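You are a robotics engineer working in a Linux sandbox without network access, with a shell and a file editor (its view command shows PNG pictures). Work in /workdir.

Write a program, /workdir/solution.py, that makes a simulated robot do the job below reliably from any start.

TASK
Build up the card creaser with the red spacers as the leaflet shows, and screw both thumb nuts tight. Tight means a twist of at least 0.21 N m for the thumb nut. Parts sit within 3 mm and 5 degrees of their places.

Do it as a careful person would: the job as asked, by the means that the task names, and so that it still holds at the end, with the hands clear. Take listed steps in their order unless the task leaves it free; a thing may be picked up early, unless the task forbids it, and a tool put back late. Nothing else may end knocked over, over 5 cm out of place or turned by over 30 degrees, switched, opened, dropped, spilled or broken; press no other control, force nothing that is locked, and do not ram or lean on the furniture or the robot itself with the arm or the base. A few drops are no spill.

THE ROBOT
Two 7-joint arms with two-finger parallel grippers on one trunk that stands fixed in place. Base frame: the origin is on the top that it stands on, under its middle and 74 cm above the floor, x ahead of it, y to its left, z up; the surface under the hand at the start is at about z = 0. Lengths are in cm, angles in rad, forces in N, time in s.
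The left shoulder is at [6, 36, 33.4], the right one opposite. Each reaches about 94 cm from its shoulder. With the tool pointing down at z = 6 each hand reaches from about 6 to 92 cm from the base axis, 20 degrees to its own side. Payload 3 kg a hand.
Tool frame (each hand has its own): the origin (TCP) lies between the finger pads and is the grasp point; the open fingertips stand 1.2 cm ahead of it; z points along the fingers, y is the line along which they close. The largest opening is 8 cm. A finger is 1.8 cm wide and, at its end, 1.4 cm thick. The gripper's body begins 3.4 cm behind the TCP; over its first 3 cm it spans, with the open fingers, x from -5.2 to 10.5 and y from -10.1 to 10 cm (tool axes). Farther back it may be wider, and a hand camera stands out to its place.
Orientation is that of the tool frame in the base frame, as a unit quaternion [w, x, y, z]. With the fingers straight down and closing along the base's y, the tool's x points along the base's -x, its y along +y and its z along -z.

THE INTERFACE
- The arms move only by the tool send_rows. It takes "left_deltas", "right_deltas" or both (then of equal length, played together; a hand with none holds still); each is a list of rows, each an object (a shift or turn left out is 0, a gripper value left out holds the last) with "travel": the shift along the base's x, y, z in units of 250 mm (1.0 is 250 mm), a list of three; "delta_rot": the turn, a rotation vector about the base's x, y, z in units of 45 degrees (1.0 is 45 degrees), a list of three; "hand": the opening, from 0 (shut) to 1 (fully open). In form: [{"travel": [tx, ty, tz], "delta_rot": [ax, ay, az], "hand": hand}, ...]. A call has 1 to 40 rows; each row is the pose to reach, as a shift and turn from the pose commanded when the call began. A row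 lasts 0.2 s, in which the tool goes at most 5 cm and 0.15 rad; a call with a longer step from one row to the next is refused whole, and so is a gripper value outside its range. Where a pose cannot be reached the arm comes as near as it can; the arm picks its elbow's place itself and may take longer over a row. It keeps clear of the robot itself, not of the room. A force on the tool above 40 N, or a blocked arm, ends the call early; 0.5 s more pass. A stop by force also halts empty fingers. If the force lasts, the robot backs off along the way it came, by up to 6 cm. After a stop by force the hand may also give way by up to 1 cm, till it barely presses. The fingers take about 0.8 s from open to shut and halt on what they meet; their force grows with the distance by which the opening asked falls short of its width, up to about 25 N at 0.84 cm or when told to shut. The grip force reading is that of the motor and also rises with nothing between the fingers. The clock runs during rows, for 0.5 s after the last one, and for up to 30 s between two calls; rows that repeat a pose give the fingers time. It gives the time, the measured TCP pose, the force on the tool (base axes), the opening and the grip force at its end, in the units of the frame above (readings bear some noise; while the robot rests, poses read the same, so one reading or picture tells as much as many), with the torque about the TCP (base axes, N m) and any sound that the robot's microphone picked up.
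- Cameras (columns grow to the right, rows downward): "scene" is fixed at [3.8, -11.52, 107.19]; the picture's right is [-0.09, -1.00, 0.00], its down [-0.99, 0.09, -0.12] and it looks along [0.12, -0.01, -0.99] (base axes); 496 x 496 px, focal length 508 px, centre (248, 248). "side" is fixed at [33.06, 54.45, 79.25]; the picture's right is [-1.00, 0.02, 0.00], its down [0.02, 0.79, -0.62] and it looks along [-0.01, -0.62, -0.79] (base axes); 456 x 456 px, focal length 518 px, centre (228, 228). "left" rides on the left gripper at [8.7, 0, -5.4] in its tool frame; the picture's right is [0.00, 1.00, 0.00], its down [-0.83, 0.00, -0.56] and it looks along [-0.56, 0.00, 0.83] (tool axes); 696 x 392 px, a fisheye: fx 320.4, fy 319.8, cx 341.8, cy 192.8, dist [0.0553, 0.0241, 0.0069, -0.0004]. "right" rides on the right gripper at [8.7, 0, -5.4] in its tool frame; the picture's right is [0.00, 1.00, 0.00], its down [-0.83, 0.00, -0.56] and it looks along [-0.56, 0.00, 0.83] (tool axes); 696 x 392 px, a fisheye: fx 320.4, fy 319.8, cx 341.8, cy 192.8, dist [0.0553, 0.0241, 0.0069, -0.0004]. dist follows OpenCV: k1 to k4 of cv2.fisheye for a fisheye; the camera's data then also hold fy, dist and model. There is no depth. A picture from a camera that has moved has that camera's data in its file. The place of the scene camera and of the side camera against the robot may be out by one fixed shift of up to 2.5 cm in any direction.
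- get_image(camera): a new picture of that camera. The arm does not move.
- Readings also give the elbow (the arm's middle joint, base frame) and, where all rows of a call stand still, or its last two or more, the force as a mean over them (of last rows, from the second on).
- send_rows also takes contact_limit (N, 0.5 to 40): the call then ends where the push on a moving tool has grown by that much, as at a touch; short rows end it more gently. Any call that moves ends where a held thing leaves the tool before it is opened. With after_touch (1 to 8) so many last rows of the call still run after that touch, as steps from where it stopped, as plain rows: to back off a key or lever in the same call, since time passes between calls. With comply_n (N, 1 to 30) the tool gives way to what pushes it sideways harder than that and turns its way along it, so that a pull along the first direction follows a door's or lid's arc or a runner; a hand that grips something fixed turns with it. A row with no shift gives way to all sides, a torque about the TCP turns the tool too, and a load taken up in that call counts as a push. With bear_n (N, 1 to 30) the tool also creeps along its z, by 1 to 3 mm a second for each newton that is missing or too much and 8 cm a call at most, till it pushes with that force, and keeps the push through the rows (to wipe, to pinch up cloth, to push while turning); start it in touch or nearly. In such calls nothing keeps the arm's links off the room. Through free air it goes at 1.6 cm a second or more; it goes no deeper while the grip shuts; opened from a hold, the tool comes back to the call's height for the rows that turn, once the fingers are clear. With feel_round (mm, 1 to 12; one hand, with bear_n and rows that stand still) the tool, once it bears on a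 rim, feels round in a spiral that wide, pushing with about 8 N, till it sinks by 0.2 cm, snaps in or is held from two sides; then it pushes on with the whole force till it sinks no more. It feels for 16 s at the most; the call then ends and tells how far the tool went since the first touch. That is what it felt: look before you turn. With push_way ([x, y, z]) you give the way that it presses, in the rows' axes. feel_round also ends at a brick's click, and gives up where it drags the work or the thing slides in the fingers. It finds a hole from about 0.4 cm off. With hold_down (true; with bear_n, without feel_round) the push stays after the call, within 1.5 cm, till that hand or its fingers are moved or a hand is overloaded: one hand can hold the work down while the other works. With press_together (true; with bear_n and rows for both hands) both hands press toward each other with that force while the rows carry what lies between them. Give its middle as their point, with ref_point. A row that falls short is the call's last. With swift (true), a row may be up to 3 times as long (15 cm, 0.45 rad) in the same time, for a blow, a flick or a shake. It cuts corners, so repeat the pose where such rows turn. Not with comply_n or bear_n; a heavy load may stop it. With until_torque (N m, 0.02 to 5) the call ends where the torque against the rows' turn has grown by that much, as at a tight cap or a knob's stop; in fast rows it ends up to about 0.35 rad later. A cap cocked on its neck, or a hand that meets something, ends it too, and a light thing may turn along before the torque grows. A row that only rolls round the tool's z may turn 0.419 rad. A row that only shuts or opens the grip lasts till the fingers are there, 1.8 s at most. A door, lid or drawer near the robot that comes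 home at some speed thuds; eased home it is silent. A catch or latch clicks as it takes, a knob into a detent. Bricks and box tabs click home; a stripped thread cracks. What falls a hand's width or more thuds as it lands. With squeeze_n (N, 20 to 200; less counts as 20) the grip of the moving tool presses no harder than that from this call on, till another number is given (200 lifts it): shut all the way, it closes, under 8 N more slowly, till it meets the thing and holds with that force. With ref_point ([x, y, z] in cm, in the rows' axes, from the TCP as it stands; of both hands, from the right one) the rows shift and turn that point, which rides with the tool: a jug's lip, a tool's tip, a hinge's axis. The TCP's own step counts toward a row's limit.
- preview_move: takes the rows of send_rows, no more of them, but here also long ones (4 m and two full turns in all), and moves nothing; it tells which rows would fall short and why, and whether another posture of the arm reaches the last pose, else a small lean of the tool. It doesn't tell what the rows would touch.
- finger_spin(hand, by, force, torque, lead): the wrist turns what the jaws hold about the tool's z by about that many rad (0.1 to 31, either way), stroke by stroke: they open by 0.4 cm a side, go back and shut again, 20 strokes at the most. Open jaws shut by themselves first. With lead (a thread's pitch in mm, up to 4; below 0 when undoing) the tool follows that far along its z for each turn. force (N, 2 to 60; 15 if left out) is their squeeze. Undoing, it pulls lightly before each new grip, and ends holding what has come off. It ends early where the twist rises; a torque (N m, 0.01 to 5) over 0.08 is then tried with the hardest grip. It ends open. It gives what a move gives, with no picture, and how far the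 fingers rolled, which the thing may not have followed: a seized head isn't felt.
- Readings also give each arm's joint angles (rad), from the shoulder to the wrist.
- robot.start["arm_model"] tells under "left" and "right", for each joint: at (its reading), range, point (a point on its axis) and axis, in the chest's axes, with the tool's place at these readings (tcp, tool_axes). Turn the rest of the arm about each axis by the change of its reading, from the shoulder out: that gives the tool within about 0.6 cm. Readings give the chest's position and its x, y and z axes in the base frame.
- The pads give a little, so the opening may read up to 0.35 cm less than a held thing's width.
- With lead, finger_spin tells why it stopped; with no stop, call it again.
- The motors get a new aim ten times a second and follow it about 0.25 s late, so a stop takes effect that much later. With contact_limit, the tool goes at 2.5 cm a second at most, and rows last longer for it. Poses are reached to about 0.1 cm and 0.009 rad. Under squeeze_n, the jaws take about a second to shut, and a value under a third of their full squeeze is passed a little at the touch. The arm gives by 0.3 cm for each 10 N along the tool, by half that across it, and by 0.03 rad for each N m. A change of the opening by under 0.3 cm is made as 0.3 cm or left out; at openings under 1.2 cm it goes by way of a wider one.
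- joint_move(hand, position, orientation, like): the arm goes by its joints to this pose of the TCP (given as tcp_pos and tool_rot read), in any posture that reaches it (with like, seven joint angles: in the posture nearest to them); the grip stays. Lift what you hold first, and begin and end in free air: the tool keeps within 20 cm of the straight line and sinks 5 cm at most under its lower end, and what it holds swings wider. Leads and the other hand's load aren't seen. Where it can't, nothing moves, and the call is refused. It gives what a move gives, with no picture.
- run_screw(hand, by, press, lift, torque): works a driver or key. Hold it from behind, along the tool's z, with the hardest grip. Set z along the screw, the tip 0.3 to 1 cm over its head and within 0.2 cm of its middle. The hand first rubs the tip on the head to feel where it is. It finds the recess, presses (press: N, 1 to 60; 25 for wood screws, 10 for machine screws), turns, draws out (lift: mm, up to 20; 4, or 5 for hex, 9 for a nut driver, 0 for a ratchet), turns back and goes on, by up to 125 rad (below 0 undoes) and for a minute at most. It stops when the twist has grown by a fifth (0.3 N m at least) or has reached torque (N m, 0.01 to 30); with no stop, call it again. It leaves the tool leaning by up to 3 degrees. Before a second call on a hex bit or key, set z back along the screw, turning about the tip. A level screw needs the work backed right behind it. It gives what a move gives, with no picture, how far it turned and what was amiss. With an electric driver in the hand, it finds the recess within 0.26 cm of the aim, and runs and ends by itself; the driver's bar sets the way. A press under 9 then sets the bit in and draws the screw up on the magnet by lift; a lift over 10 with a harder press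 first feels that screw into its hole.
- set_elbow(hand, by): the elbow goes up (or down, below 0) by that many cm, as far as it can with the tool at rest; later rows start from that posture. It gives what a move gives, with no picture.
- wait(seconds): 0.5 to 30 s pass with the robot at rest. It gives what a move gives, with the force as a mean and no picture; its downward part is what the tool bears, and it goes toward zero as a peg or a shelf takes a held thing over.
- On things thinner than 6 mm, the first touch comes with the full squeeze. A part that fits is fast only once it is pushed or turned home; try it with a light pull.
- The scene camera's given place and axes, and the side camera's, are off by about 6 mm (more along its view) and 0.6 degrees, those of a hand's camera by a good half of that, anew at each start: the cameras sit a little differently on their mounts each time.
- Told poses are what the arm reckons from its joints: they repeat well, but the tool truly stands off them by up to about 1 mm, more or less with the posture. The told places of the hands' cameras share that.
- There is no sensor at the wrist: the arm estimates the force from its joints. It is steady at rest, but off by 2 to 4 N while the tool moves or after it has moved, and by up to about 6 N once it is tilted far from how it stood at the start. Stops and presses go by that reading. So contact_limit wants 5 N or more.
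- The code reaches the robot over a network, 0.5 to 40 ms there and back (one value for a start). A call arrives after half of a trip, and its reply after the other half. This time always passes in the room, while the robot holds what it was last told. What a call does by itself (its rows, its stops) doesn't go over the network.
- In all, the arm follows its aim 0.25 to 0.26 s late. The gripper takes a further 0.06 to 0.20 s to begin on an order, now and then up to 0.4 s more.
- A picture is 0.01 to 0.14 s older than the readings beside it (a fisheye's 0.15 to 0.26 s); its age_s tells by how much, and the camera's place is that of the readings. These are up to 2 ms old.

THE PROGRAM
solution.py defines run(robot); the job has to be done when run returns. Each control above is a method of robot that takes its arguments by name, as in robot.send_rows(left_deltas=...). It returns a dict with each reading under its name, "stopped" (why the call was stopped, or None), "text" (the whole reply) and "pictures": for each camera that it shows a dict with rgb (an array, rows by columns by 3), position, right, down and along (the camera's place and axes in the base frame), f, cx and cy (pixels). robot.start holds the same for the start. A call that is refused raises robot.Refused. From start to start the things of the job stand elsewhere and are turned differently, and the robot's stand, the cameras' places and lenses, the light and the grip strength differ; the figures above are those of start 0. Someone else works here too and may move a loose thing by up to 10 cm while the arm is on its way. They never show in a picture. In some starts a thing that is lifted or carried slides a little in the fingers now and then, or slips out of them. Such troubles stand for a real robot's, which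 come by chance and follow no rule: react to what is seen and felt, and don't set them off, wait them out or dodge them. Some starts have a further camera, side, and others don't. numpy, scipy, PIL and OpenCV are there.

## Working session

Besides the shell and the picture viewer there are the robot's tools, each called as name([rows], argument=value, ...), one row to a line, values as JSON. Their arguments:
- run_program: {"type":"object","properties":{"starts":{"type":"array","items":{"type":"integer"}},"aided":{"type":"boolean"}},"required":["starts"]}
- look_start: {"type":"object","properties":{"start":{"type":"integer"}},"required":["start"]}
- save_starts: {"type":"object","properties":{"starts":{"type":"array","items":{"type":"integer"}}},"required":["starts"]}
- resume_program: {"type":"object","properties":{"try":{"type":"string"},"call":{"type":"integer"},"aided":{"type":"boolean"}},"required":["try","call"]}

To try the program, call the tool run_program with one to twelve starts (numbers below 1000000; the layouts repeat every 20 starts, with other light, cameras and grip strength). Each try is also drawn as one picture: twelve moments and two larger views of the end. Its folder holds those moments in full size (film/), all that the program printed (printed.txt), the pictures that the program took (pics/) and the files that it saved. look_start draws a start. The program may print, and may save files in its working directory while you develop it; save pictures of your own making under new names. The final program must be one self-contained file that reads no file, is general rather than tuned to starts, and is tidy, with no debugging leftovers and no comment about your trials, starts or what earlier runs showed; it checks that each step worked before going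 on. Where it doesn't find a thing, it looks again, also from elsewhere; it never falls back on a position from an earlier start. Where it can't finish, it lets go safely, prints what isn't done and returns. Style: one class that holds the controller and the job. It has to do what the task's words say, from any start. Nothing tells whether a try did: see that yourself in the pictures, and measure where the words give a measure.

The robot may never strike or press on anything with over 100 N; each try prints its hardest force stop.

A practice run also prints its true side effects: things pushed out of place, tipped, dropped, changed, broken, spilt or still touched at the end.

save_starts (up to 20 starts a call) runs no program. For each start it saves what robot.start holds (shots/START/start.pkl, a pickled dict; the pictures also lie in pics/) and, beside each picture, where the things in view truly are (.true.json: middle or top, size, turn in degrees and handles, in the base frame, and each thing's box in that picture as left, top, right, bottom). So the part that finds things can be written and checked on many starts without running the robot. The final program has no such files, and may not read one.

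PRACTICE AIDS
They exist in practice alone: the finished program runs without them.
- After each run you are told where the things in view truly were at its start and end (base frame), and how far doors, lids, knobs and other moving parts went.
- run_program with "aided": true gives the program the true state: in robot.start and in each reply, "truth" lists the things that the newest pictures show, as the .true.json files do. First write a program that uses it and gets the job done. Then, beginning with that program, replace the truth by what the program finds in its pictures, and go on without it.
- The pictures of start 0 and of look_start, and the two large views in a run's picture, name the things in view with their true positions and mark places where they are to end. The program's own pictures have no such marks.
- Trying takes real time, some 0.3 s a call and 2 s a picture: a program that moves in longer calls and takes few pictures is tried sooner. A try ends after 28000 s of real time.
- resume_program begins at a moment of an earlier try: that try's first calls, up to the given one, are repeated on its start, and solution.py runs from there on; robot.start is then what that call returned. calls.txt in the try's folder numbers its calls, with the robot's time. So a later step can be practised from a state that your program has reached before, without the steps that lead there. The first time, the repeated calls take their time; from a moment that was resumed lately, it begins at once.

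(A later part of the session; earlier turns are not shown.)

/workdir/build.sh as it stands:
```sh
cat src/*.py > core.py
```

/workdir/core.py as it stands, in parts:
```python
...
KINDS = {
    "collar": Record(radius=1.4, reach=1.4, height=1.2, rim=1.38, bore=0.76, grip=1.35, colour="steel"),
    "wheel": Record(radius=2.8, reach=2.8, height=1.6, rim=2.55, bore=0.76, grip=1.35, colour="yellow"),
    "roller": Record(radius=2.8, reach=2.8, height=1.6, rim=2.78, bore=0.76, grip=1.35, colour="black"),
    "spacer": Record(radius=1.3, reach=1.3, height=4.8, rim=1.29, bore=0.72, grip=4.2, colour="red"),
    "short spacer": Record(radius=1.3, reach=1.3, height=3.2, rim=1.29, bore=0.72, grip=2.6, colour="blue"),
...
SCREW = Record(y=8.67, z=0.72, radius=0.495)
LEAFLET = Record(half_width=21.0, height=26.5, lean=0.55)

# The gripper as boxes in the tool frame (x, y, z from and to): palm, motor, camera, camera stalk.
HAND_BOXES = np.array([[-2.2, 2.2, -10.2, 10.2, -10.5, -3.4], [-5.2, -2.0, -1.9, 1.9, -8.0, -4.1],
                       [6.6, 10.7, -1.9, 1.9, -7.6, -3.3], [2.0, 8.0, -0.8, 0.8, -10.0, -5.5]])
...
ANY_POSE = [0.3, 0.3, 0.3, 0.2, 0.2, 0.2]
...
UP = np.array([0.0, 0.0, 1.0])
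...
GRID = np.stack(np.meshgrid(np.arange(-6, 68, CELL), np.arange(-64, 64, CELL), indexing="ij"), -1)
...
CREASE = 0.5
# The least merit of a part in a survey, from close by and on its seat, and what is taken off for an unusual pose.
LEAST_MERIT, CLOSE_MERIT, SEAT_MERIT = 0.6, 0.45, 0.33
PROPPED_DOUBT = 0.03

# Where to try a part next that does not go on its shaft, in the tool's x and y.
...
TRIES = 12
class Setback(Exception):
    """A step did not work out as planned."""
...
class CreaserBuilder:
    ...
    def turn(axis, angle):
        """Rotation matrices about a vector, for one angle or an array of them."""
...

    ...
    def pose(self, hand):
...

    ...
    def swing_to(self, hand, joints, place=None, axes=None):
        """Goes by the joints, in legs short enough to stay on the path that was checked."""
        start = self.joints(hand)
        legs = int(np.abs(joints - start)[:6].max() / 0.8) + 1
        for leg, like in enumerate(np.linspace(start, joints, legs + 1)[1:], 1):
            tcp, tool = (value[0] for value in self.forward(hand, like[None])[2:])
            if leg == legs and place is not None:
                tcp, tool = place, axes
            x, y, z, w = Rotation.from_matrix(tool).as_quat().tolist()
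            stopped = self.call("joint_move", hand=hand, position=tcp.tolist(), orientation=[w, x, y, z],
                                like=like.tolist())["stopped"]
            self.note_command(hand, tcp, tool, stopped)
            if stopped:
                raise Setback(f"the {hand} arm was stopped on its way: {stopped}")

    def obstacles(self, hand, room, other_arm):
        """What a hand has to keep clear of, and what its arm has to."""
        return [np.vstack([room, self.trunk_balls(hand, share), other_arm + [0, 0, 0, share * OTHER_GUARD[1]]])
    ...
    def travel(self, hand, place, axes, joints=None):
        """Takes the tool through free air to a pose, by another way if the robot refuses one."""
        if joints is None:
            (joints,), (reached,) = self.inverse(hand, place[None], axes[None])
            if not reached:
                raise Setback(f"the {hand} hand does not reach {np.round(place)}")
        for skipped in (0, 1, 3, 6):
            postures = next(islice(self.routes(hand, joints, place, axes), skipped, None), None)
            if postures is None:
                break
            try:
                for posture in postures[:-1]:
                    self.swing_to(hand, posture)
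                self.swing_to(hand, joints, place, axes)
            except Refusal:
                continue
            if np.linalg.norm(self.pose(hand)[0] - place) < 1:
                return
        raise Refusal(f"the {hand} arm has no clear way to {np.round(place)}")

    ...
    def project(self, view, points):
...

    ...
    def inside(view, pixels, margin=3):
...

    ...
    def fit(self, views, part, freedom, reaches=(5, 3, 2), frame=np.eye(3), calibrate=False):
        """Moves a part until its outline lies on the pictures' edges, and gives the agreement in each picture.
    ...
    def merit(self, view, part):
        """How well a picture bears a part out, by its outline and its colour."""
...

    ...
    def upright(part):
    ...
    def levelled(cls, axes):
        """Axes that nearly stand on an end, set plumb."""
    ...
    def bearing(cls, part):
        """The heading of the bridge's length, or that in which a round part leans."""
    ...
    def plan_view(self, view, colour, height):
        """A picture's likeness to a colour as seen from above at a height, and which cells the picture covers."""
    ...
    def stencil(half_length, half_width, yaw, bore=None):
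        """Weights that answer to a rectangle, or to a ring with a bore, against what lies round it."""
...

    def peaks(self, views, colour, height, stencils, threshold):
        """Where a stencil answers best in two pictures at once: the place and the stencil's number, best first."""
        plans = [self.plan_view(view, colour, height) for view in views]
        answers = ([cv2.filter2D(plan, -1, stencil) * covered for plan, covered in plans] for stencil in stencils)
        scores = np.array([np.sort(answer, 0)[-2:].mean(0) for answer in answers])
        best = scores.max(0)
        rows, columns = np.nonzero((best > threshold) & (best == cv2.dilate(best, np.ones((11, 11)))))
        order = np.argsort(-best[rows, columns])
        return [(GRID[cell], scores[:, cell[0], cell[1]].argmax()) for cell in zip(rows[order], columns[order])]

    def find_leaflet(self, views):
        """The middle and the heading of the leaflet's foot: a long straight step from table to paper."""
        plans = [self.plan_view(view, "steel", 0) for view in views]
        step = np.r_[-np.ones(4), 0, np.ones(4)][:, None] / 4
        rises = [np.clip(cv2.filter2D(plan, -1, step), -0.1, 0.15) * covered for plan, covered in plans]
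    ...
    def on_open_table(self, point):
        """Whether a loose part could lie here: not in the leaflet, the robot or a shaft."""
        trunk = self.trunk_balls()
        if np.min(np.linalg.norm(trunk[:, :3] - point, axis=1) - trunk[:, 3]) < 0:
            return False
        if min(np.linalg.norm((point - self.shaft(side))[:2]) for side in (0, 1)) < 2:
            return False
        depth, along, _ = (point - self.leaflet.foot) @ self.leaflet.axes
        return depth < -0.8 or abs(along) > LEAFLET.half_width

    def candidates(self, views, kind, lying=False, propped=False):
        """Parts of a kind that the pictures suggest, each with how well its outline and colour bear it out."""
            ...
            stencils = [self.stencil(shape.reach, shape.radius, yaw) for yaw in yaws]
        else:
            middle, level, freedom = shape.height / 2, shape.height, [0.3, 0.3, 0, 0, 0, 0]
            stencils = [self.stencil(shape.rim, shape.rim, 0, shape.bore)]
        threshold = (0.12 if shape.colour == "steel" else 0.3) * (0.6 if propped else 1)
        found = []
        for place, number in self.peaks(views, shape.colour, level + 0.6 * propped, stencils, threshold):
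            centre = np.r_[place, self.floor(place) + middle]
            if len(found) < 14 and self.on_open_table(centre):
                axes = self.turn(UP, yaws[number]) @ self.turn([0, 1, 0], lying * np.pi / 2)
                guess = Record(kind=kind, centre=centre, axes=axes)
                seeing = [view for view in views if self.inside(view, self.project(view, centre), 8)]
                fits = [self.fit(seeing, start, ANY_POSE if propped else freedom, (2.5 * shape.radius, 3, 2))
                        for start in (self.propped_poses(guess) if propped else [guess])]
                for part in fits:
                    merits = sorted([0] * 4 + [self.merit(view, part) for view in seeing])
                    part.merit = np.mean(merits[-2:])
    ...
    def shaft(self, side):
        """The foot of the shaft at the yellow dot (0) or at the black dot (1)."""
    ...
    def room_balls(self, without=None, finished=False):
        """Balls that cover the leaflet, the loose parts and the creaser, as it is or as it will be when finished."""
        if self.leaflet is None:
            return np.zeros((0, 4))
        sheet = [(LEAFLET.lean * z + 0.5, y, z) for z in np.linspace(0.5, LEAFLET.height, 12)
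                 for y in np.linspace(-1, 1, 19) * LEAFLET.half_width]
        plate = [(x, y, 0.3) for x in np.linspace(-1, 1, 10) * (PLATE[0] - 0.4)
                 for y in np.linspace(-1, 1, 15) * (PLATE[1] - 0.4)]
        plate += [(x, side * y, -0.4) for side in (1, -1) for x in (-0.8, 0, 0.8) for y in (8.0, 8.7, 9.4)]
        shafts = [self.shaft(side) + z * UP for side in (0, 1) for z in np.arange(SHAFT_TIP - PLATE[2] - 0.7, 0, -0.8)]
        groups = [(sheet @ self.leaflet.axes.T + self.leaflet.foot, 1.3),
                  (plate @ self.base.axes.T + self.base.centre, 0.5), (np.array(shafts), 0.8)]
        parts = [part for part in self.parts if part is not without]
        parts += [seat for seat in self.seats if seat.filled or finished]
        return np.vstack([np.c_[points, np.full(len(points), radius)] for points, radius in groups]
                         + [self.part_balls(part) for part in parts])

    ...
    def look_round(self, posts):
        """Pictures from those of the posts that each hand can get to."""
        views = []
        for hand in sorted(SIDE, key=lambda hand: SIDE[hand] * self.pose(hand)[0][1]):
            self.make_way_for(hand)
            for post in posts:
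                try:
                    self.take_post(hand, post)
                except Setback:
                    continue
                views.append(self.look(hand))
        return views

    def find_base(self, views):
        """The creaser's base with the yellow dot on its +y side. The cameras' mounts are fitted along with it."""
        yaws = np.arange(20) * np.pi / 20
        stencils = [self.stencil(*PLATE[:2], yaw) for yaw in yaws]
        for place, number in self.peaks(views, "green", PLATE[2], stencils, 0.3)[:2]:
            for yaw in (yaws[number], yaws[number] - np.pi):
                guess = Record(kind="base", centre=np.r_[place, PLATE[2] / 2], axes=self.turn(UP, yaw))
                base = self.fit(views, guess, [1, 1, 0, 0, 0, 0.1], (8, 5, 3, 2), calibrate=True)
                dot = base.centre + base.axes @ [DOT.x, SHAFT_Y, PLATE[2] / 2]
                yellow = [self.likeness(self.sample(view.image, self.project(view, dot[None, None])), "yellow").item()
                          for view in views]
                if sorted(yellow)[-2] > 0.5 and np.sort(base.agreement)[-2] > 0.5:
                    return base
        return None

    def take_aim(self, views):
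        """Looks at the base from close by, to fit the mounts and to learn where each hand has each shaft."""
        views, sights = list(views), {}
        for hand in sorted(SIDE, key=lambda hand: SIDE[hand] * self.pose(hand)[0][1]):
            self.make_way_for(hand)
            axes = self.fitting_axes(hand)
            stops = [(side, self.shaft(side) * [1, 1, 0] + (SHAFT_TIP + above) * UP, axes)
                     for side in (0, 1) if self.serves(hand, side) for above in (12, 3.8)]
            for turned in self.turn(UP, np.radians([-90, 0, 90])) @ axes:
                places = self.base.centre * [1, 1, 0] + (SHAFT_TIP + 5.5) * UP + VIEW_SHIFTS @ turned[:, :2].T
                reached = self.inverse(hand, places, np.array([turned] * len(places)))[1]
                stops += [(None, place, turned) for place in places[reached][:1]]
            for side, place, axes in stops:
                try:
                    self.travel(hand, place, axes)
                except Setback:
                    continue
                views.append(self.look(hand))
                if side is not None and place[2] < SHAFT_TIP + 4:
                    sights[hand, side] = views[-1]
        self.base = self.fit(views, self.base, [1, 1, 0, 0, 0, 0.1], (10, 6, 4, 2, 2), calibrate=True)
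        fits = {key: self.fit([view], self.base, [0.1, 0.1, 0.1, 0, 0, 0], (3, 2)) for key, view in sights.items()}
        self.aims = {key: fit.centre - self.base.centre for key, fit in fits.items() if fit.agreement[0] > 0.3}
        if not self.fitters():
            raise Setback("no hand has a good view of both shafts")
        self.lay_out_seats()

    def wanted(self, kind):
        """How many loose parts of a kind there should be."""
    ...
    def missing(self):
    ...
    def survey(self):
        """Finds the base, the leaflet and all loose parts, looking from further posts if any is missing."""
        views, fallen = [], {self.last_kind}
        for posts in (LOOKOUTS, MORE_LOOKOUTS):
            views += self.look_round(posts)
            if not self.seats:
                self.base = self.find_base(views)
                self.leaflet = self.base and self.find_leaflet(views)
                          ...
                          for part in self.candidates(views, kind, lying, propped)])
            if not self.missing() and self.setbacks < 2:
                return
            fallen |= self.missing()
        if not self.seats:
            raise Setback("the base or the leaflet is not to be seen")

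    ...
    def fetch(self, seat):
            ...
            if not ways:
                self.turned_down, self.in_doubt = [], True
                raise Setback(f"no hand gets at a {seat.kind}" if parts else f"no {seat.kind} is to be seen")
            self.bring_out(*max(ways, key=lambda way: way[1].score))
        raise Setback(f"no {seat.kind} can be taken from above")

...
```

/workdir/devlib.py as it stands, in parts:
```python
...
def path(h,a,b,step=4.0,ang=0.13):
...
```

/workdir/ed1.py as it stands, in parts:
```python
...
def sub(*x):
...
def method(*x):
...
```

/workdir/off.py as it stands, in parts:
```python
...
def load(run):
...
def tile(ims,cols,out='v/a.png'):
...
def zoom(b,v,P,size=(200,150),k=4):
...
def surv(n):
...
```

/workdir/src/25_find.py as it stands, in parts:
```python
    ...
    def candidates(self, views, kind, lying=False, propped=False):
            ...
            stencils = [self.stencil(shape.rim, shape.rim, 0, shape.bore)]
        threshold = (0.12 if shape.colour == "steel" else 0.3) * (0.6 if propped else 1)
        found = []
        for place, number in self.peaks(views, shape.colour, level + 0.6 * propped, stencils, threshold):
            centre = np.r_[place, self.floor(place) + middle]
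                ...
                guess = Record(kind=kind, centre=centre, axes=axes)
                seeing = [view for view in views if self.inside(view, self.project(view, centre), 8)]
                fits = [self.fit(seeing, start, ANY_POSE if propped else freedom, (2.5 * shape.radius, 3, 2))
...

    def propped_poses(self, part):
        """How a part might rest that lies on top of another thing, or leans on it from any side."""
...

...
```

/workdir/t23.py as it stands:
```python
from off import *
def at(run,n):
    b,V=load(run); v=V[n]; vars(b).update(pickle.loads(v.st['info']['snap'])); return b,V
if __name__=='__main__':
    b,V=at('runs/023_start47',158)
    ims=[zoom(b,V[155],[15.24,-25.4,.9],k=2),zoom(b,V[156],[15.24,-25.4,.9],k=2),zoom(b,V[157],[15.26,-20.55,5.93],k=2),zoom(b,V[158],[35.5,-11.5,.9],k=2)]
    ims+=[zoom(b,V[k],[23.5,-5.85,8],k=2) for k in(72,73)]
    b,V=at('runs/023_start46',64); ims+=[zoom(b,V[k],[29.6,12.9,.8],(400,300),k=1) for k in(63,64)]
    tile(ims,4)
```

View /workdir/v/a.png

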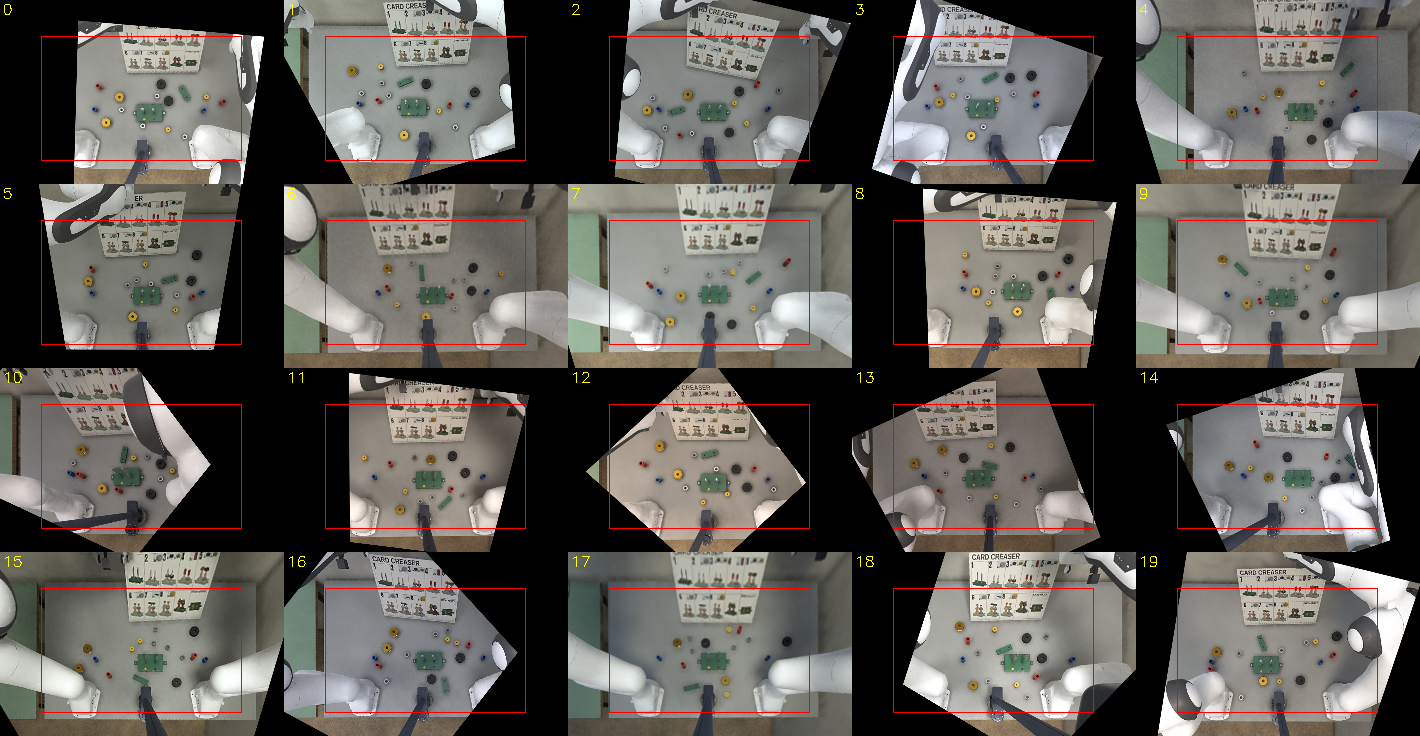

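```bash
cd /workdir; cat > t40.py <<'E'
from t23 import *
import os
if not os.path.exists('surv/45.pkl'):
    run='runs/034_start93'; L=pickle.load(open(run+'/log.pkl','rb')); b,V=load(run)
    col=lambda c,t:dict(name='steel collar',centre=c,tilt=t)
    for n,(a,z,T) in enumerate([(154,160,[]),(160,172,[]),(34,46,[col([27,26.6,.6],0),col([12.2,6.7,.6],0),col([17.3,-30,.6],0)]),(65,71,[col([13.7,16.8,.6],0),col([17.3,-30,.6],0)]),(103,115,[col([17.3,-30,.6],0)])]):
        pickle.dump((run,[(v.hand,v.lens) for v in V[a:z]],pickle.loads(V[a+1].st['info']['snap']),T+[col([35,-5.4,1.4],90)]),open(f'surv/{45+n}.pkl','wb'))
R=[]
for n in range(50):
    b,V,T=surv(n)
    for ly in(0,1):
        TT=[t for t in T if t['kind']=='collar' and (t['tl']>70 if ly else t['tl']<20)]
        if not TT: continue
        S=KINDS['collar']; st=[b.stencil(.75,1.4,y) for y in np.arange(12)*np.pi/12] if ly else [b.stencil(S.rim,S.rim,0,S.bore)]
        plans=[b.plan_view(v,'steel',2.1 if ly else 1.2) for v in V]; A=np.array([np.sort([cv2.filter2D(p,-1,s)*c for p,c in plans],0) for s in st])
        top=A[:,-2:].mean(1).max(0); half=A[:,-(len(V)//2+1):].mean(1).max(0); out=[]
        for best,thr in((top,.12),(half,.06)):
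            r,c=np.nonzero((best>thr)&(best==cv2.dilate(best,np.ones((11,11))))); o=np.argsort(-best[r,c]); P=GRID[r[o],c[o]]; sc=best[r[o],c[o]]
            ok=[b.on_open_table(np.r_[p,1]) and p[0]<b.leaflet.foot[0]+6 for p in P]; P=P[ok]; sc=sc[ok]
            out.append([next(((k,round(float(sc[k]),2)) for k,p in enumerate(P) if np.linalg.norm(p-t['c'][:2])<1),(999,0)) for t in TT])
        R+=[(ly,n,*x) for x in zip(*out)]
for ly in(0,1):
    X=[r for r in R if r[0]==ly]; print(ly,len(X),'top2 worst',sorted([(r[2],r[1]) for r in X])[::-1][:7],'half worst',sorted([(r[3],r[1]) for r in X])[::-1][:7],'min',min(r[2][1] for r in X),min(r[3][1] for r in X))
E
OMP_NUM_THREADS=1 python t40.py
```

```text
0 124 top2 worst [((999, 0), 34), ((999, 0), 33), ((999, 0), 32), ((999, 0), 29), ((999, 0), 27), ((999, 0), 27), ((999, 0), 25)] half worst [((999, 0), 34), ((999, 0), 33), ((999, 0), 32), ((999, 0), 30), ((999, 0), 27), ((999, 0), 27), ((999, 0), 25)] min 0 0
1 12 top2 worst [((999, 0), 24), ((23, 0.24), 46), ((13, 0.24), 47), ((13, 0.22), 45), ((11, 0.22), 48), ((10, 0.26), 49), ((1, 0.47), 24)] half worst [((999, 0), 24), ((3, 0.2), 48), ((2, 0.22), 47), ((2, 0.2), 45), ((1, 0.43), 24), ((1, 0.28), 41), ((1, 0.25), 39)] min 0 0
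```

```bash
cd /workdir; cat >> t40.py <<'E'
X=[r for r in R if r[0]==0]
print([(r[1],r[2],r[3]) for r in X if max(r[2][0],r[3][0])>5])
for n in sorted({r[1] for r in R if max(r[2][0],r[3][0])>900}):
    b,V,T=surv(n); print(n,len(V),[(t['centre'],t['tilt']) for t in T if t['kind']=='collar'])
E
OMP_NUM_THREADS=1 python t40.py | tail -n +3
```

```text
[(5, (999, 0), (999, 0)), (9, (999, 0), (999, 0)), (13, (999, 0), (999, 0)), (20, (11, 0.13), (10, 0.08)), (21, (999, 0), (999, 0)), (22, (0, 0.63), (999, 0)), (23, (0, 0.63), (999, 0)), (24, (999, 0), (999, 0)), (25, (999, 0), (999, 0)), (27, (999, 0), (999, 0)), (27, (999, 0), (999, 0)), (29, (999, 0), (30, 0.06)), (30, (10, 0.16), (999, 0)), (31, (7, 0.15), (24, 0.06)), (32, (999, 0), (999, 0)), (33, (999, 0), (999, 0)), (34, (999, 0), (999, 0))]
5 6 [([11.4, 22.4, 0.6], 0), ([41.6, -14.0, 0.6], 0), ([31.9, 1.9, 0.6], 180), ([35.4, 9.9, 0.6], 180)]
9 12 [([11.4, 22.4, 0.6], 0), ([41.6, -14.0, 0.6], 0)]
13 6 [([41.3, 19.4, 0.6], 0), ([16.7, -8.2, 0.6], 180), ([32.1, -11.8, 0.6], 0), ([32.9, 2.2, 0.6], 180)]
21 12 [([41.1, 19.4, 0.6], 0), ([16.7, -8.2, 0.6], 180)]
22 12 [([41.1, 19.4, 0.6], 0), ([31.6, 24.1, 2.4], 180)]
23 12 [([31.6, 24.1, 2.4], 180)]
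24 6 [([29.7, 8.5, 0.6], 0), ([25.8, 5.9, 1.4], 90), ([23.8, -20.5, 0.6], 0), ([30.5, -5.3, 0.6], 0), ([25.7, 8.1, 7.9], 90), ([35.3, 2.8, 0.6], 0)]
25 6 [([27.2, 9.1, 0.6], 0), ([35.3, 2.8, 0.6], 0), ([23.8, -20.5, 0.6], 0), ([30.5, -5.3, 0.6], 0), ([24.3, 9.1, 0.6], 0)]
27 6 [([35.3, 2.8, 0.6], 0), ([23.8, -20.5, 0.6], 0), ([26.1, 4.1, 2.0], 0), ([26.0, 4.1, 9.0], 0), ([35.4, 11.0, 0.6], 0), ([44.1, 5.3, 0.6], 0)]
29 12 [([44.1, 5.3, 0.6], 0), ([35.4, 11.0, 0.6], 0)]
30 12 [([44.1, 5.3, 0.6], 0), ([35.4, 11.0, 0.6], 0)]
32 12 [([44.1, 5.3, 0.6], 0), ([35.4, 11.0, 0.6], 0)]
33 6 [([38.4, -1.4, 0.6], 0), ([23.7, -20.4, 2.0], 0), ([23.1, 1.5, 0.6], 0), ([32.4, -0.2, 0.6], 0), ([23.8, -20.5, 9.0], 0), ([35.4, -19.0, 0.6], 0)]
34 6 [([38.4, -1.4, 0.6], 0), ([28.2, -12.8, 2.0], 0), ([32.4, -0.2, 0.6], 0), ([28.2, -12.8, 9.0], 0), ([35.4, -13.0, 0.6], 0)]
```

```bash
cd /workdir; cat > t41.py <<'E'
from off import *
ims=[]
for n,P in[(9,[11.4,22.4,.6]),(21,[16.7,-8.2,.6]),(30,[35.4,11,.6]),(30,[44.1,5.3,.6]),(20,None)]:
    b,V,T=surv(n)
    if P is None: print([(t['centre'],t['tilt']) for t in T if t['kind']=='collar']); continue
    print(n,P,b.on_open_table(np.array(P)),b.wanted('collar'),[(t['name'],t['centre']) for t in T if np.linalg.norm(t['c']-P)<6])
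    ims+=[zoom(b,v,P,(70,50),3) for v in V[:6]]
tile(ims,6)
E
OMP_NUM_THREADS=1 python t41.py
```

```text
9 [11.4, 22.4, 0.6] True 2 [('steel collar', [11.4, 22.4, 0.6])]
21 [16.7, -8.2, 0.6] True 2 [('steel collar', [16.7, -8.2, 0.6])]
30 [35.4, 11, 0.6] True 2 [('steel collar', [35.4, 11.0, 0.6])]
30 [44.1, 5.3, 0.6] True 2 [('creasing wheel', [43.5, 4.8, 2.0]), ('steel collar', [44.1, 5.3, 0.6])]
[([40.9, 19.5, 0.6], 0), ([16.7, -8.2, 0.6], 180)]
```

View /workdir/v/a.png

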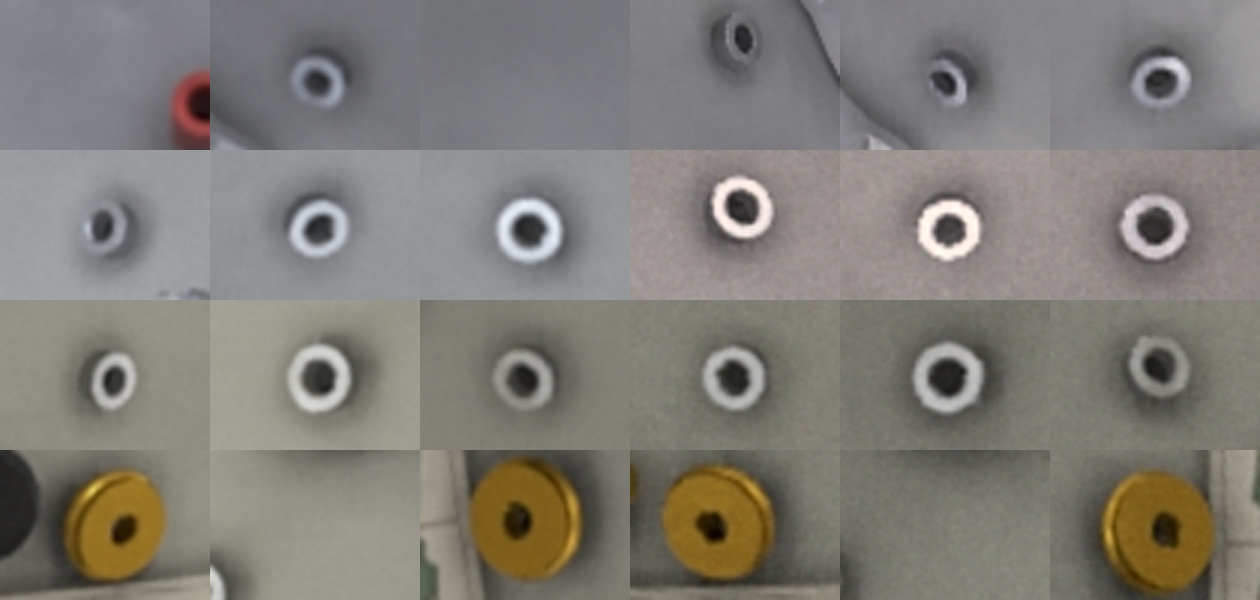

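```bash
cd /workdir; cat > ed14.py <<'E'
from ed1 import *
sub('[1, 1, 0, 0, 0, 0.1], (10, 6, 4, 2, 2), calibrate=True)','[1, 1, 0, 0, 0, 0.1], (24, 16, 10, 6, 4, 2, 2), calibrate=True)')
sub('[1, 1, 0, 0, 0, 0.1], (8, 5, 3, 2), calibrate=True)','[1, 1, 0, 0, 0, 0.1], (12, 8, 5, 3, 2), calibrate=True)')
method('peaks','''
    def peaks(self, views, colour, height, stencils, threshold):
        """Where a stencil answers in two pictures at once: place and stencil's number, the most widely seen first."""
        plans = [self.plan_view(view, colour, height) for view in views]
        scores, support = [], []
        for stencil in stencils:
            answers = np.sort([cv2.filter2D(plan, -1, stencil) * covered for plan, covered in plans], 0)
            scores.append(answers[-2:].mean(0))
            support.append(scores[-1] + 3 * answers[(len(views) - 1) // 2:].mean(0))
        best, support = np.max(scores, 0), np.max(support, 0)
        cells = zip(*np.nonzero((best > threshold) & (best == cv2.dilate(best, np.ones((11, 11))))))
        return [(GRID[cell], np.argmax([score[cell] for score in scores]))
                for cell in sorted(cells, key=lambda cell: -support[cell])]
''')
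sub('''"""Whether a loose part could lie here: not in the leaflet, the robot or a shaft."""''','''"""Whether a loose part could lie here: not in the robot or a shaft, and not in or behind the leaflet."""''')
sub('''        return depth < -0.8 or abs(along) > LEAFLET.half_width
''','''        return depth < (-0.8 if abs(along) < LEAFLET.half_width else 7)
''')
sub('if len(found) < 14 and self','if len(found) < (14 if propped else 30) and self')
sub('''"""Balls that cover the leaflet, the loose parts and the creaser, as it is or as it will be when finished."""''',
    '''"""Balls that cover the leaflet, the wall, the loose parts and the creaser, as it is or when finished."""''')
sub('''        groups = [(sheet @ self.leaflet.axes.T + self.leaflet.foot, 1.3),
''','''        wall = [self.leaflet.foot + [WALL.behind + WALL.radius, 0, 20]]
        groups = [(sheet @ self.leaflet.axes.T + self.leaflet.foot, 1.3), (np.array(wall), WALL.radius),
''')
sub('''LEAFLET = Record(half_width=21.0, height=26.5, lean=0.55)
''','''LEAFLET = Record(half_width=21.0, height=26.5, lean=0.55)
# The room behind the leaflet counts as a wall, in the form of a very large ball.
WALL = Record(behind=18.0, radius=1000.0)
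''')
sub('''        except Refusal:
            self.turned_down.append(way)
            raise
''','''        except Setback:
            self.turned_down.append(way)
            raise
''')
sub('''            if stopped:
                raise Setback(f"the {hand} arm was stopped on its way: {stopped}")
''','''            if stopped:
                self.in_doubt = True
                self.setbacks += TRIES // 3
                raise Setback(f"the {hand} arm met something on its way")
''')
sub('''                self.turned_down, self.in_doubt = [], True
''','''                self.turned_down, self.in_doubt = [], True
                self.phantoms += [part.centre for part in parts]
''')
sub('''            if not self.missing() and self.setbacks < 2:
                return
            fallen |= self.missing()
''','''            unsure = {part.kind for part in self.parts if part.rank < SURE_RANK and part.kind != "short spacer"}
            if not self.missing() and not unsure and self.setbacks < 2:
                return
            fallen |= self.missing() | unsure
''')
sub('''# The least merit of a part in a survey, from close by and on its seat, and what is taken off for an unusual pose.
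LEAST_MERIT, CLOSE_MERIT, SEAT_MERIT = 0.6, 0.45, 0.33
PROPPED_DOUBT = 0.03
''','''# The least merit of a part in a survey, from close by and on its seat.
LEAST_MERIT, CLOSE_MERIT, SEAT_MERIT = 0.6, 0.45, 0.33
# The rank over several pictures that needs no further look, and what is taken off it for an unusual pose.
SURE_RANK, PROPPED_DOUBT = 0.65, 0.03
''')
E
python ed14.py; sh build.sh; awk 'length>120{print NR": "length": "$0}' core.py; cat t30.py t29.py
```

```text
from off import *
R=sorted(pickle.load(open('o0.pkl','rb'))+pickle.load(open('o1.pkl','rb')),key=lambda r:r[:2])
for n,k,pool,dt in R:
    b,V,T=surv(n); b.parts=[]; b.take_in(pool); s=''
    for t in T:
        if t['kind']!=k or min(np.linalg.norm((t['c']-b.shaft(s))[:2]) for s in(0,1))<1: continue
        q=min(b.parts,key=lambda q:np.linalg.norm(q.centre-t['c']),default=None)
        good=q is not None and np.linalg.norm(q.centre-t['c'])<.35 and abs(tiltof(q)-t['tl'])<7
        if good and t['tl']<5 and t['c'][2]<KINDS[k].height/2+.2: s+=' .'; continue
        s+=f" [{'ok' if good else 'BAD'} z{t['c'][2]} t{t['tl']}"+(f" d{np.linalg.norm(q.centre-t['c']):.1f} t{tiltof(q):.0f} r{q.rank:.2f} {''.join('LP'[i] for i in(0,1) if q.how[i])}" if q else '')
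        if not good:
            z=min(pool,key=lambda q:np.linalg.norm(q.centre-t['c'])); s+=f" nearest d{np.linalg.norm(z.centre-t['c']):.1f} t{tiltof(z):.0f} r{z.rank:.2f} m{z.merit:.2f}"
        s+=']'
    print(n,k,len(V),'%.0fs'%dt,b.wanted(k),len(b.parts),s)
from off import *
import sys
seen=set(); out=[]
for n in range(len(glob.glob('surv/*'))):
    b,V,T=surv(n)
    loose=[t for t in T if min(np.linalg.norm((t['c']-b.shaft(s))[:2]) for s in(0,1))>1]
    for t in loose:
        S=KINDS[t['kind']]; fl=b.floor(t['c'])
        odd=(5<t['tl']<85) or (t['tl']<=5 and t['c'][2]-fl>S.height/2+.3)
        key=(t['kind'],tuple(t['c'].round()),len(V))
        if odd and key not in seen:
            seen.add(key); out.append((n,t['kind']))
out=sorted(set(out)); print(len(out))
res=[]
for n,k in out[int(sys.argv[1])::2]:
    b,V,T=surv(n); t0=time.time()
    pool=[]
    for lying in {False,k!='bridge'}:
        for propped in (False,True):
            for p in b.candidates(V,k,lying,propped): p.how=(lying,propped); p.merits=sorted([b.merit(v,p) for v in V if b.inside(v,b.project(v,p.centre),8)],reverse=True); pool.append(p)
    res.append((n,k,pool,time.time()-t0))
pickle.dump(res,open(f'o{sys.argv[1]}.pkl','wb'))
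```

```bash
cd /workdir; python - <<'E'
from ed1 import *
sub('''"""Goes by the joints, in legs short enough to stay on the path that was checked."""''','''"""Goes by the joints, in legs short enough to stay on the path that was checked. A knock uses up tries."""''')
E
sh build.sh; sed -i 's/^out=sorted(set(out))/out+=[(n,"collar") for n in (24,39,41,45,46,47,48,49)]\nout=sorted(set(out))/' t29.py; export OMP_NUM_THREADS=1; (timeout 570 python t29.py 0 & timeout 570 python t29.py 1; wait); python t30.py | cut -c1-200
```

```text
31
31
0 collar 12 24s 4 4  . [ok z1.6 t0 d0.1 t0 r0.80 P] . .
3 collar 12 24s 3 3  . [ok z1.6 t0 d0.1 t0 r0.81 P] [ok z1.2 t35 d0.1 t32 r0.73 P]
5 roller 6 6s 2 2  . . [BAD z7.6 t0 d7.0 t0 r0.87  nearest d4.7 t82 r0.23 m0.27] [BAD z0.8 t0 d20.5 t0 r0.89  nearest d18.3 t90 r0.26 m0.28]
7 wheel 12 14s 2 2  [ok z2.4 t0 d0.1 t0 r0.83 P] .
8 roller 12 19s 2 1  [BAD z0.8 t0 d9.3 t0 r0.90 P nearest d0.1 t0 r0.34 m0.35] [ok z2.6 t0 d0.1 t0 r0.90 P]
9 spacer 12 6s 2 2  . [ok z3.6 t0 d0.1 t0 r0.87 P]
15 wheel 12 16s 2 2  . [ok z1.5 t18 d0.1 t17 r0.86 P]
16 roller 12 18s 2 2  [ok z2.4 t42 d0.1 t42 r0.86 P] .
17 spacer 12 8s 2 2  . [ok z3.4 t0 d0.1 t0 r0.92 P]
19 wheel 12 17s 1 1  [ok z1.5 t17 d0.1 t17 r0.88 P]
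20 roller 12 23s 1 1  [ok z1.7 t21 d0.1 t21 r0.87 P]
21 roller 12 24s 1 1  [ok z2.0 t0 d0.1 t0 r0.90 P]
22 collar 12 32s 2 2  . [ok z2.4 t0 d0.2 t7 r0.74 P]
24 collar 6 17s 4 4  . [BAD z1.4 t90 d0.1 t83 r0.70 LP nearest d0.1 t90 r0.70 m0.73] . [BAD z0.6 t0 d0.2 t17 r0.80 P nearest d0.0 t0 r0.76 m0.78] [BAD z7.9 t90 d6.8 t83 r0.70 LP nearest d6.5 t58 r0.48
27 collar 6 15s 3 3  . . [ok z2.0 t0 d0.0 t0 r0.83 ] [BAD z9.0 t0 d7.0 t0 r0.83  nearest d6.0 t16 r0.27 m0.36] [BAD z0.6 t0 d8.3 t0 r0.91  nearest d8.3 t0 r0.91 m0.95] [BAD z0.6 t0 d9.2 t0 r0.91  near
29 wheel 12 21s 2 2  . [ok z2.0 t0 d0.1 t0 r0.83 P]
30 roller 12 21s 2 2  [ok z2.3 t38 d0.2 t38 r0.84 P] .
31 spacer 12 9s 2 2  [ok z3.4 t0 d0.2 t0 r0.91 P] .
33 collar 6 17s 4 4  . [ok z2.0 t0 d0.0 t0 r0.77 ] . . [BAD z9.0 t0 d7.0 t0 r0.77  nearest d6.1 t10 r0.64 m0.75] [BAD z0.6 t0 d11.9 t0 r0.77  nearest d7.6 t90 r0.14 m0.17]
34 collar 6 17s 3 3  . [ok z2.0 t0 d0.0 t0 r0.81 ] . [BAD z9.0 t0 d7.0 t0 r0.81  nearest d6.2 t90 r0.42 m0.46] [BAD z0.6 t0 d7.3 t0 r0.81  nearest d7.3 t0 r0.81 m0.82]
36 wheel 6 11s 2 2  [ok z1.5 t18 d0.1 t18 r0.84 P] .
37 roller 6 9s 2 2  . . [BAD z7.7 t0 d6.9 t0 r0.83  nearest d5.7 t79 r0.27 m0.38] [BAD z0.8 t0 d18.3 t0 r0.88  nearest d15.8 t70 r0.19 m0.29]
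39 collar 6 17s 4 4  . . . [ok z1.4 t90 d0.1 t90 r0.58 L]
41 collar 12 30s 2 2  . [BAD z1.4 t90 d27.7 t0 r0.90  nearest d0.1 t90 r0.72 m0.74]
42 roller 12 21s 2 1  . [BAD z2.3 t38 d14.3 t0 r0.92  nearest d0.5 t83 r0.41 m0.47]
43 spacer 12 9s 2 2  [ok z3.6 t0 d0.0 t0 r0.87 P] .
45 collar 6 15s 1 1  [BAD z1.4 t90 d0.7 t90 r0.60 L nearest d0.7 t89 r0.59 m0.67]
46 collar 12 31s 1 1  [BAD z1.4 t90 d0.7 t90 r0.65 L nearest d0.5 t65 r0.50 m0.55]
47 collar 12 27s 4 4  . . . [BAD z1.4 t90 d22.7 t90 r0.65 L nearest d0.8 t67 r0.46 m0.54]
48 collar 6 13s 3 3  . . [BAD z1.4 t90 d0.7 t90 r0.62 L nearest d0.7 t90 r0.58 m0.66]
49 collar 12 29s 2 2  . [BAD z1.4 t90 d0.7 t89 r0.72 LP nearest d0.7 t89 r0.72 m0.82]
```

```bash
cd /workdir; cat > ed15.py <<'E'
from ed1 import *
sub('''        threshold = (0.12 if shape.colour == "steel" else 0.3) * (0.6 if propped else 1)
''','''        threshold = 0.12 if shape.colour == "steel" else 0.3
        if propped:
            level, freedom, threshold = level + 0.6, ANY_POSE, 0.6 * threshold
''')
sub('level + 0.6 * propped, stencils','level, stencils')
s=open('src/25_find.py').read()
a=s.index('                seeing = [view'); z=s.index('    def propped_poses')
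s=s[:a]+'''                part = self.best_of(views, self.propped_poses(guess) if propped else [guess], freedom)
                if 0.6 * LEAST_MERIT < part.rank < SURE_RANK + 0.1:
                    shifts = 0.6 * np.array([(1, 0, 0), (-1, 0, 0), (0, 1, 0), (0, -1, 0)])
                    near = [Record(kind=kind, centre=part.centre + shift, axes=part.axes) for shift in shifts]
                    part = max(part, self.best_of(views, near, freedom), key=lambda part: part.rank)
                part.rank -= PROPPED_DOUBT * propped
                if self.upright(part):
                    part.axes = self.levelled(part.axes)
                found.append(part)
        return found

    def best_of(self, views, guesses, freedom):
        """The best fit from some guesses, with its merit in the best two pictures and its rank in the best four."""
        seeing = [view for view in views if self.inside(view, self.project(view, guesses[0].centre), 8)]
        fits = [self.fit(seeing, guess, freedom, (2.5 * KINDS[guess.kind].radius, 3, 2)) for guess in guesses]
        for part in fits:
            merits = sorted([0] * 4 + [self.merit(view, part) for view in seeing])
            part.merit, part.rank = np.mean(merits[-2:]), np.mean(merits[-4:] + merits[-2:])
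        return max(fits, key=lambda part: part.rank)

'''+s[z:]
open('src/25_find.py','w').write(s)
E
python ed15.py; sh build.sh; export OMP_NUM_THREADS=1; (timeout 575 python t29.py 0 & timeout 575 python t29.py 1; wait); python t30.py | cut -c1-150 | grep "BAD\|collar"; python t31.py
```

```text
31
31
0 collar 12 37s 4 4  . [ok z1.6 t0 d0.1 t0 r0.80 P] . .
3 collar 12 40s 3 3  . [ok z1.6 t0 d0.1 t0 r0.81 P] [BAD z1.2 t35 d0.4 t33 r0.82 LP nearest d0.1 t32 r0.73 m0.79]
5 roller 6 9s 2 2  . . [BAD z7.6 t0 d7.0 t0 r0.87  nearest d5.0 t90 r0.23 m0.26] [BAD z0.8 t0 d20.5 t0 r0.89  nearest d18.3 t90 r0.26 m0.28]
8 roller 12 28s 2 1  [BAD z0.8 t0 d9.3 t0 r0.90 LP nearest d0.1 t0 r0.34 m0.35] [ok z2.6 t0 d0.1 t0 r0.90 LP]
22 collar 12 41s 2 2  . [ok z2.4 t0 d0.2 t7 r0.74 P]
24 collar 6 21s 4 4  . [BAD z1.4 t90 d0.2 t82 r0.72 LP nearest d0.1 t90 r0.70 m0.73] . [BAD z0.6 t0 d0.2 t17 r0.80 P nearest d0.0 t0 r0.76 m0.78] [BAD
27 collar 6 20s 3 3  . [BAD z0.6 t0 d0.2 t7 r0.80 P nearest d0.1 t0 r0.72 m0.78] [ok z2.0 t0 d0.0 t0 r0.83 ] [BAD z9.0 t0 d7.0 t0 r0.83  nearest d6.0 
33 collar 6 22s 4 4  . [ok z2.0 t0 d0.1 t0 r0.80 P] . . [BAD z9.0 t0 d7.1 t0 r0.80 P nearest d6.2 t90 r0.56 m0.60] [BAD z0.6 t0 d11.9 t0 r0.80 P neare
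34 collar 6 21s 3 3  . [ok z2.0 t0 d0.0 t0 r0.81 ] . [BAD z9.0 t0 d7.0 t0 r0.81  nearest d6.2 t90 r0.46 m0.48] [BAD z0.6 t0 d7.3 t0 r0.81  nearest d7.
37 roller 6 11s 2 2  . . [BAD z7.7 t0 d6.9 t0 r0.83  nearest d5.7 t79 r0.27 m0.38] [BAD z0.8 t0 d18.3 t0 r0.88  nearest d15.8 t70 r0.19 m0.29]
39 collar 6 17s 4 4  . . . [ok z1.4 t90 d0.1 t90 r0.60 L]
41 collar 12 36s 2 2  . [BAD z1.4 t90 d27.7 t0 r0.90  nearest d0.1 t90 r0.73 m0.74]
45 collar 6 24s 1 1  [ok z1.4 t90 d0.1 t90 r0.76 L]
46 collar 12 49s 1 1  [ok z1.4 t90 d0.1 t90 r0.80 L]
47 collar 12 41s 4 4  . . . [BAD z1.4 t90 d22.7 t90 r0.69 L nearest d0.3 t90 r0.51 m0.55]
48 collar 6 19s 3 3  . . [ok z1.4 t90 d0.1 t90 r0.79 L]
49 collar 12 38s 2 2  . [ok z1.4 t90 d0.1 t90 r0.82 L]
[(0.08, 7, 'collar'), (0.06, 36, 'roller'), (0.04, 17, 'collar'), (0.04, 6, 'collar'), (0.03, 0, 'collar'), (0.02, 6, 'collar'), (0.02, 0, 'roller'), (-0.0, 14, 'collar'), (-0.0, 0, 'collar'), (-0.01, 16, 'collar'), (-0.01, 7, 'collar'), (-0.01, 7, 'collar'), (-0.01, 0, 'collar'), (-0.02, 0, 'wheel')] 43
(0.74, 41, 'collar', (True, True), [32.0, 58.0, 3.0])
(0.7, 46, 'collar', (True, True), [29.0, 6.0, 2.0])
(0.69, 47, 'collar', (True, False), [23.0, -25.0, 1.0])
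(0.69, 41, 'collar', (True, True), [28.0, 58.0, 2.0])
(0.68, 22, 'collar', (False, True), [6.0, 28.0, 1.0])
(0.67, 41, 'collar', (False, True), [6.0, 28.0, 1.0])
(0.64, 49, 'collar', (True, True), [21.0, 27.0, 1.0])
(0.63, 47, 'collar', (True, True), [24.0, -24.0, 2.0])
(0.63, 41, 'collar', (True, True), [49.0, -26.0, 3.0])
(0.63, 41, 'collar', (True, True), [37.0, 58.0, 3.0])
(0.62, 47, 'collar', (True, True), [25.0, -21.0, 3.0])
(0.61, 49, 'collar', (True, False), [6.0, -27.0, 1.0])
```

```bash
cd /workdir; cat > t42.py <<'E'
from off import *
b,V,T=surv(47); P=np.array([35,-5.4,1.4])
for q in b.candidates(V,'collar',True):
    if np.linalg.norm(q.centre-P)<2: print(q.centre,np.degrees(b.bearing(q)),q.rank)
for yaw in (46,61,76,91,106):
    q=b.best_of(V,[Record(kind='collar',centre=P,axes=b.turn(UP,np.radians(yaw))@b.turn([0,1,0],np.pi/2))],[.3,.3,0,0,0,.2]); print(yaw,q.centre,np.degrees(b.bearing(q)).round(),round(q.rank,2),q.agreement)
tile([zoom(b,v,P,(70,50),3) for v in V],6)
E
OMP_NUM_THREADS=1 python t42.py
```

```text
[34.8  -5.57  1.4 ] 161.52966005896695 0.5138087210193799
46 [35.04 -5.47  1.4 ] 75.0 0.83 [0.73 0.7  0.68 0.81 0.74 0.84 0.78 0.81 0.85 0.7  0.57 0.65]
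61 [35.04 -5.47  1.4 ] 75.0 0.84 [0.73 0.7  0.65 0.79 0.74 0.83 0.81 0.82 0.86 0.68 0.57 0.65]
76 [35.04 -5.47  1.4 ] 75.0 0.83 [0.73 0.7  0.65 0.79 0.74 0.83 0.81 0.82 0.86 0.68 0.57 0.65]
91 [35.04 -5.47  1.4 ] 75.0 0.83 [0.73 0.7  0.63 0.79 0.74 0.83 0.81 0.82 0.85 0.68 0.57 0.64]
106 [35.04 -5.47  1.4 ] 76.0 0.85 [0.73 0.71 0.63 0.79 0.74 0.83 0.82 0.84 0.88 0.68 0.58 0.65]
```

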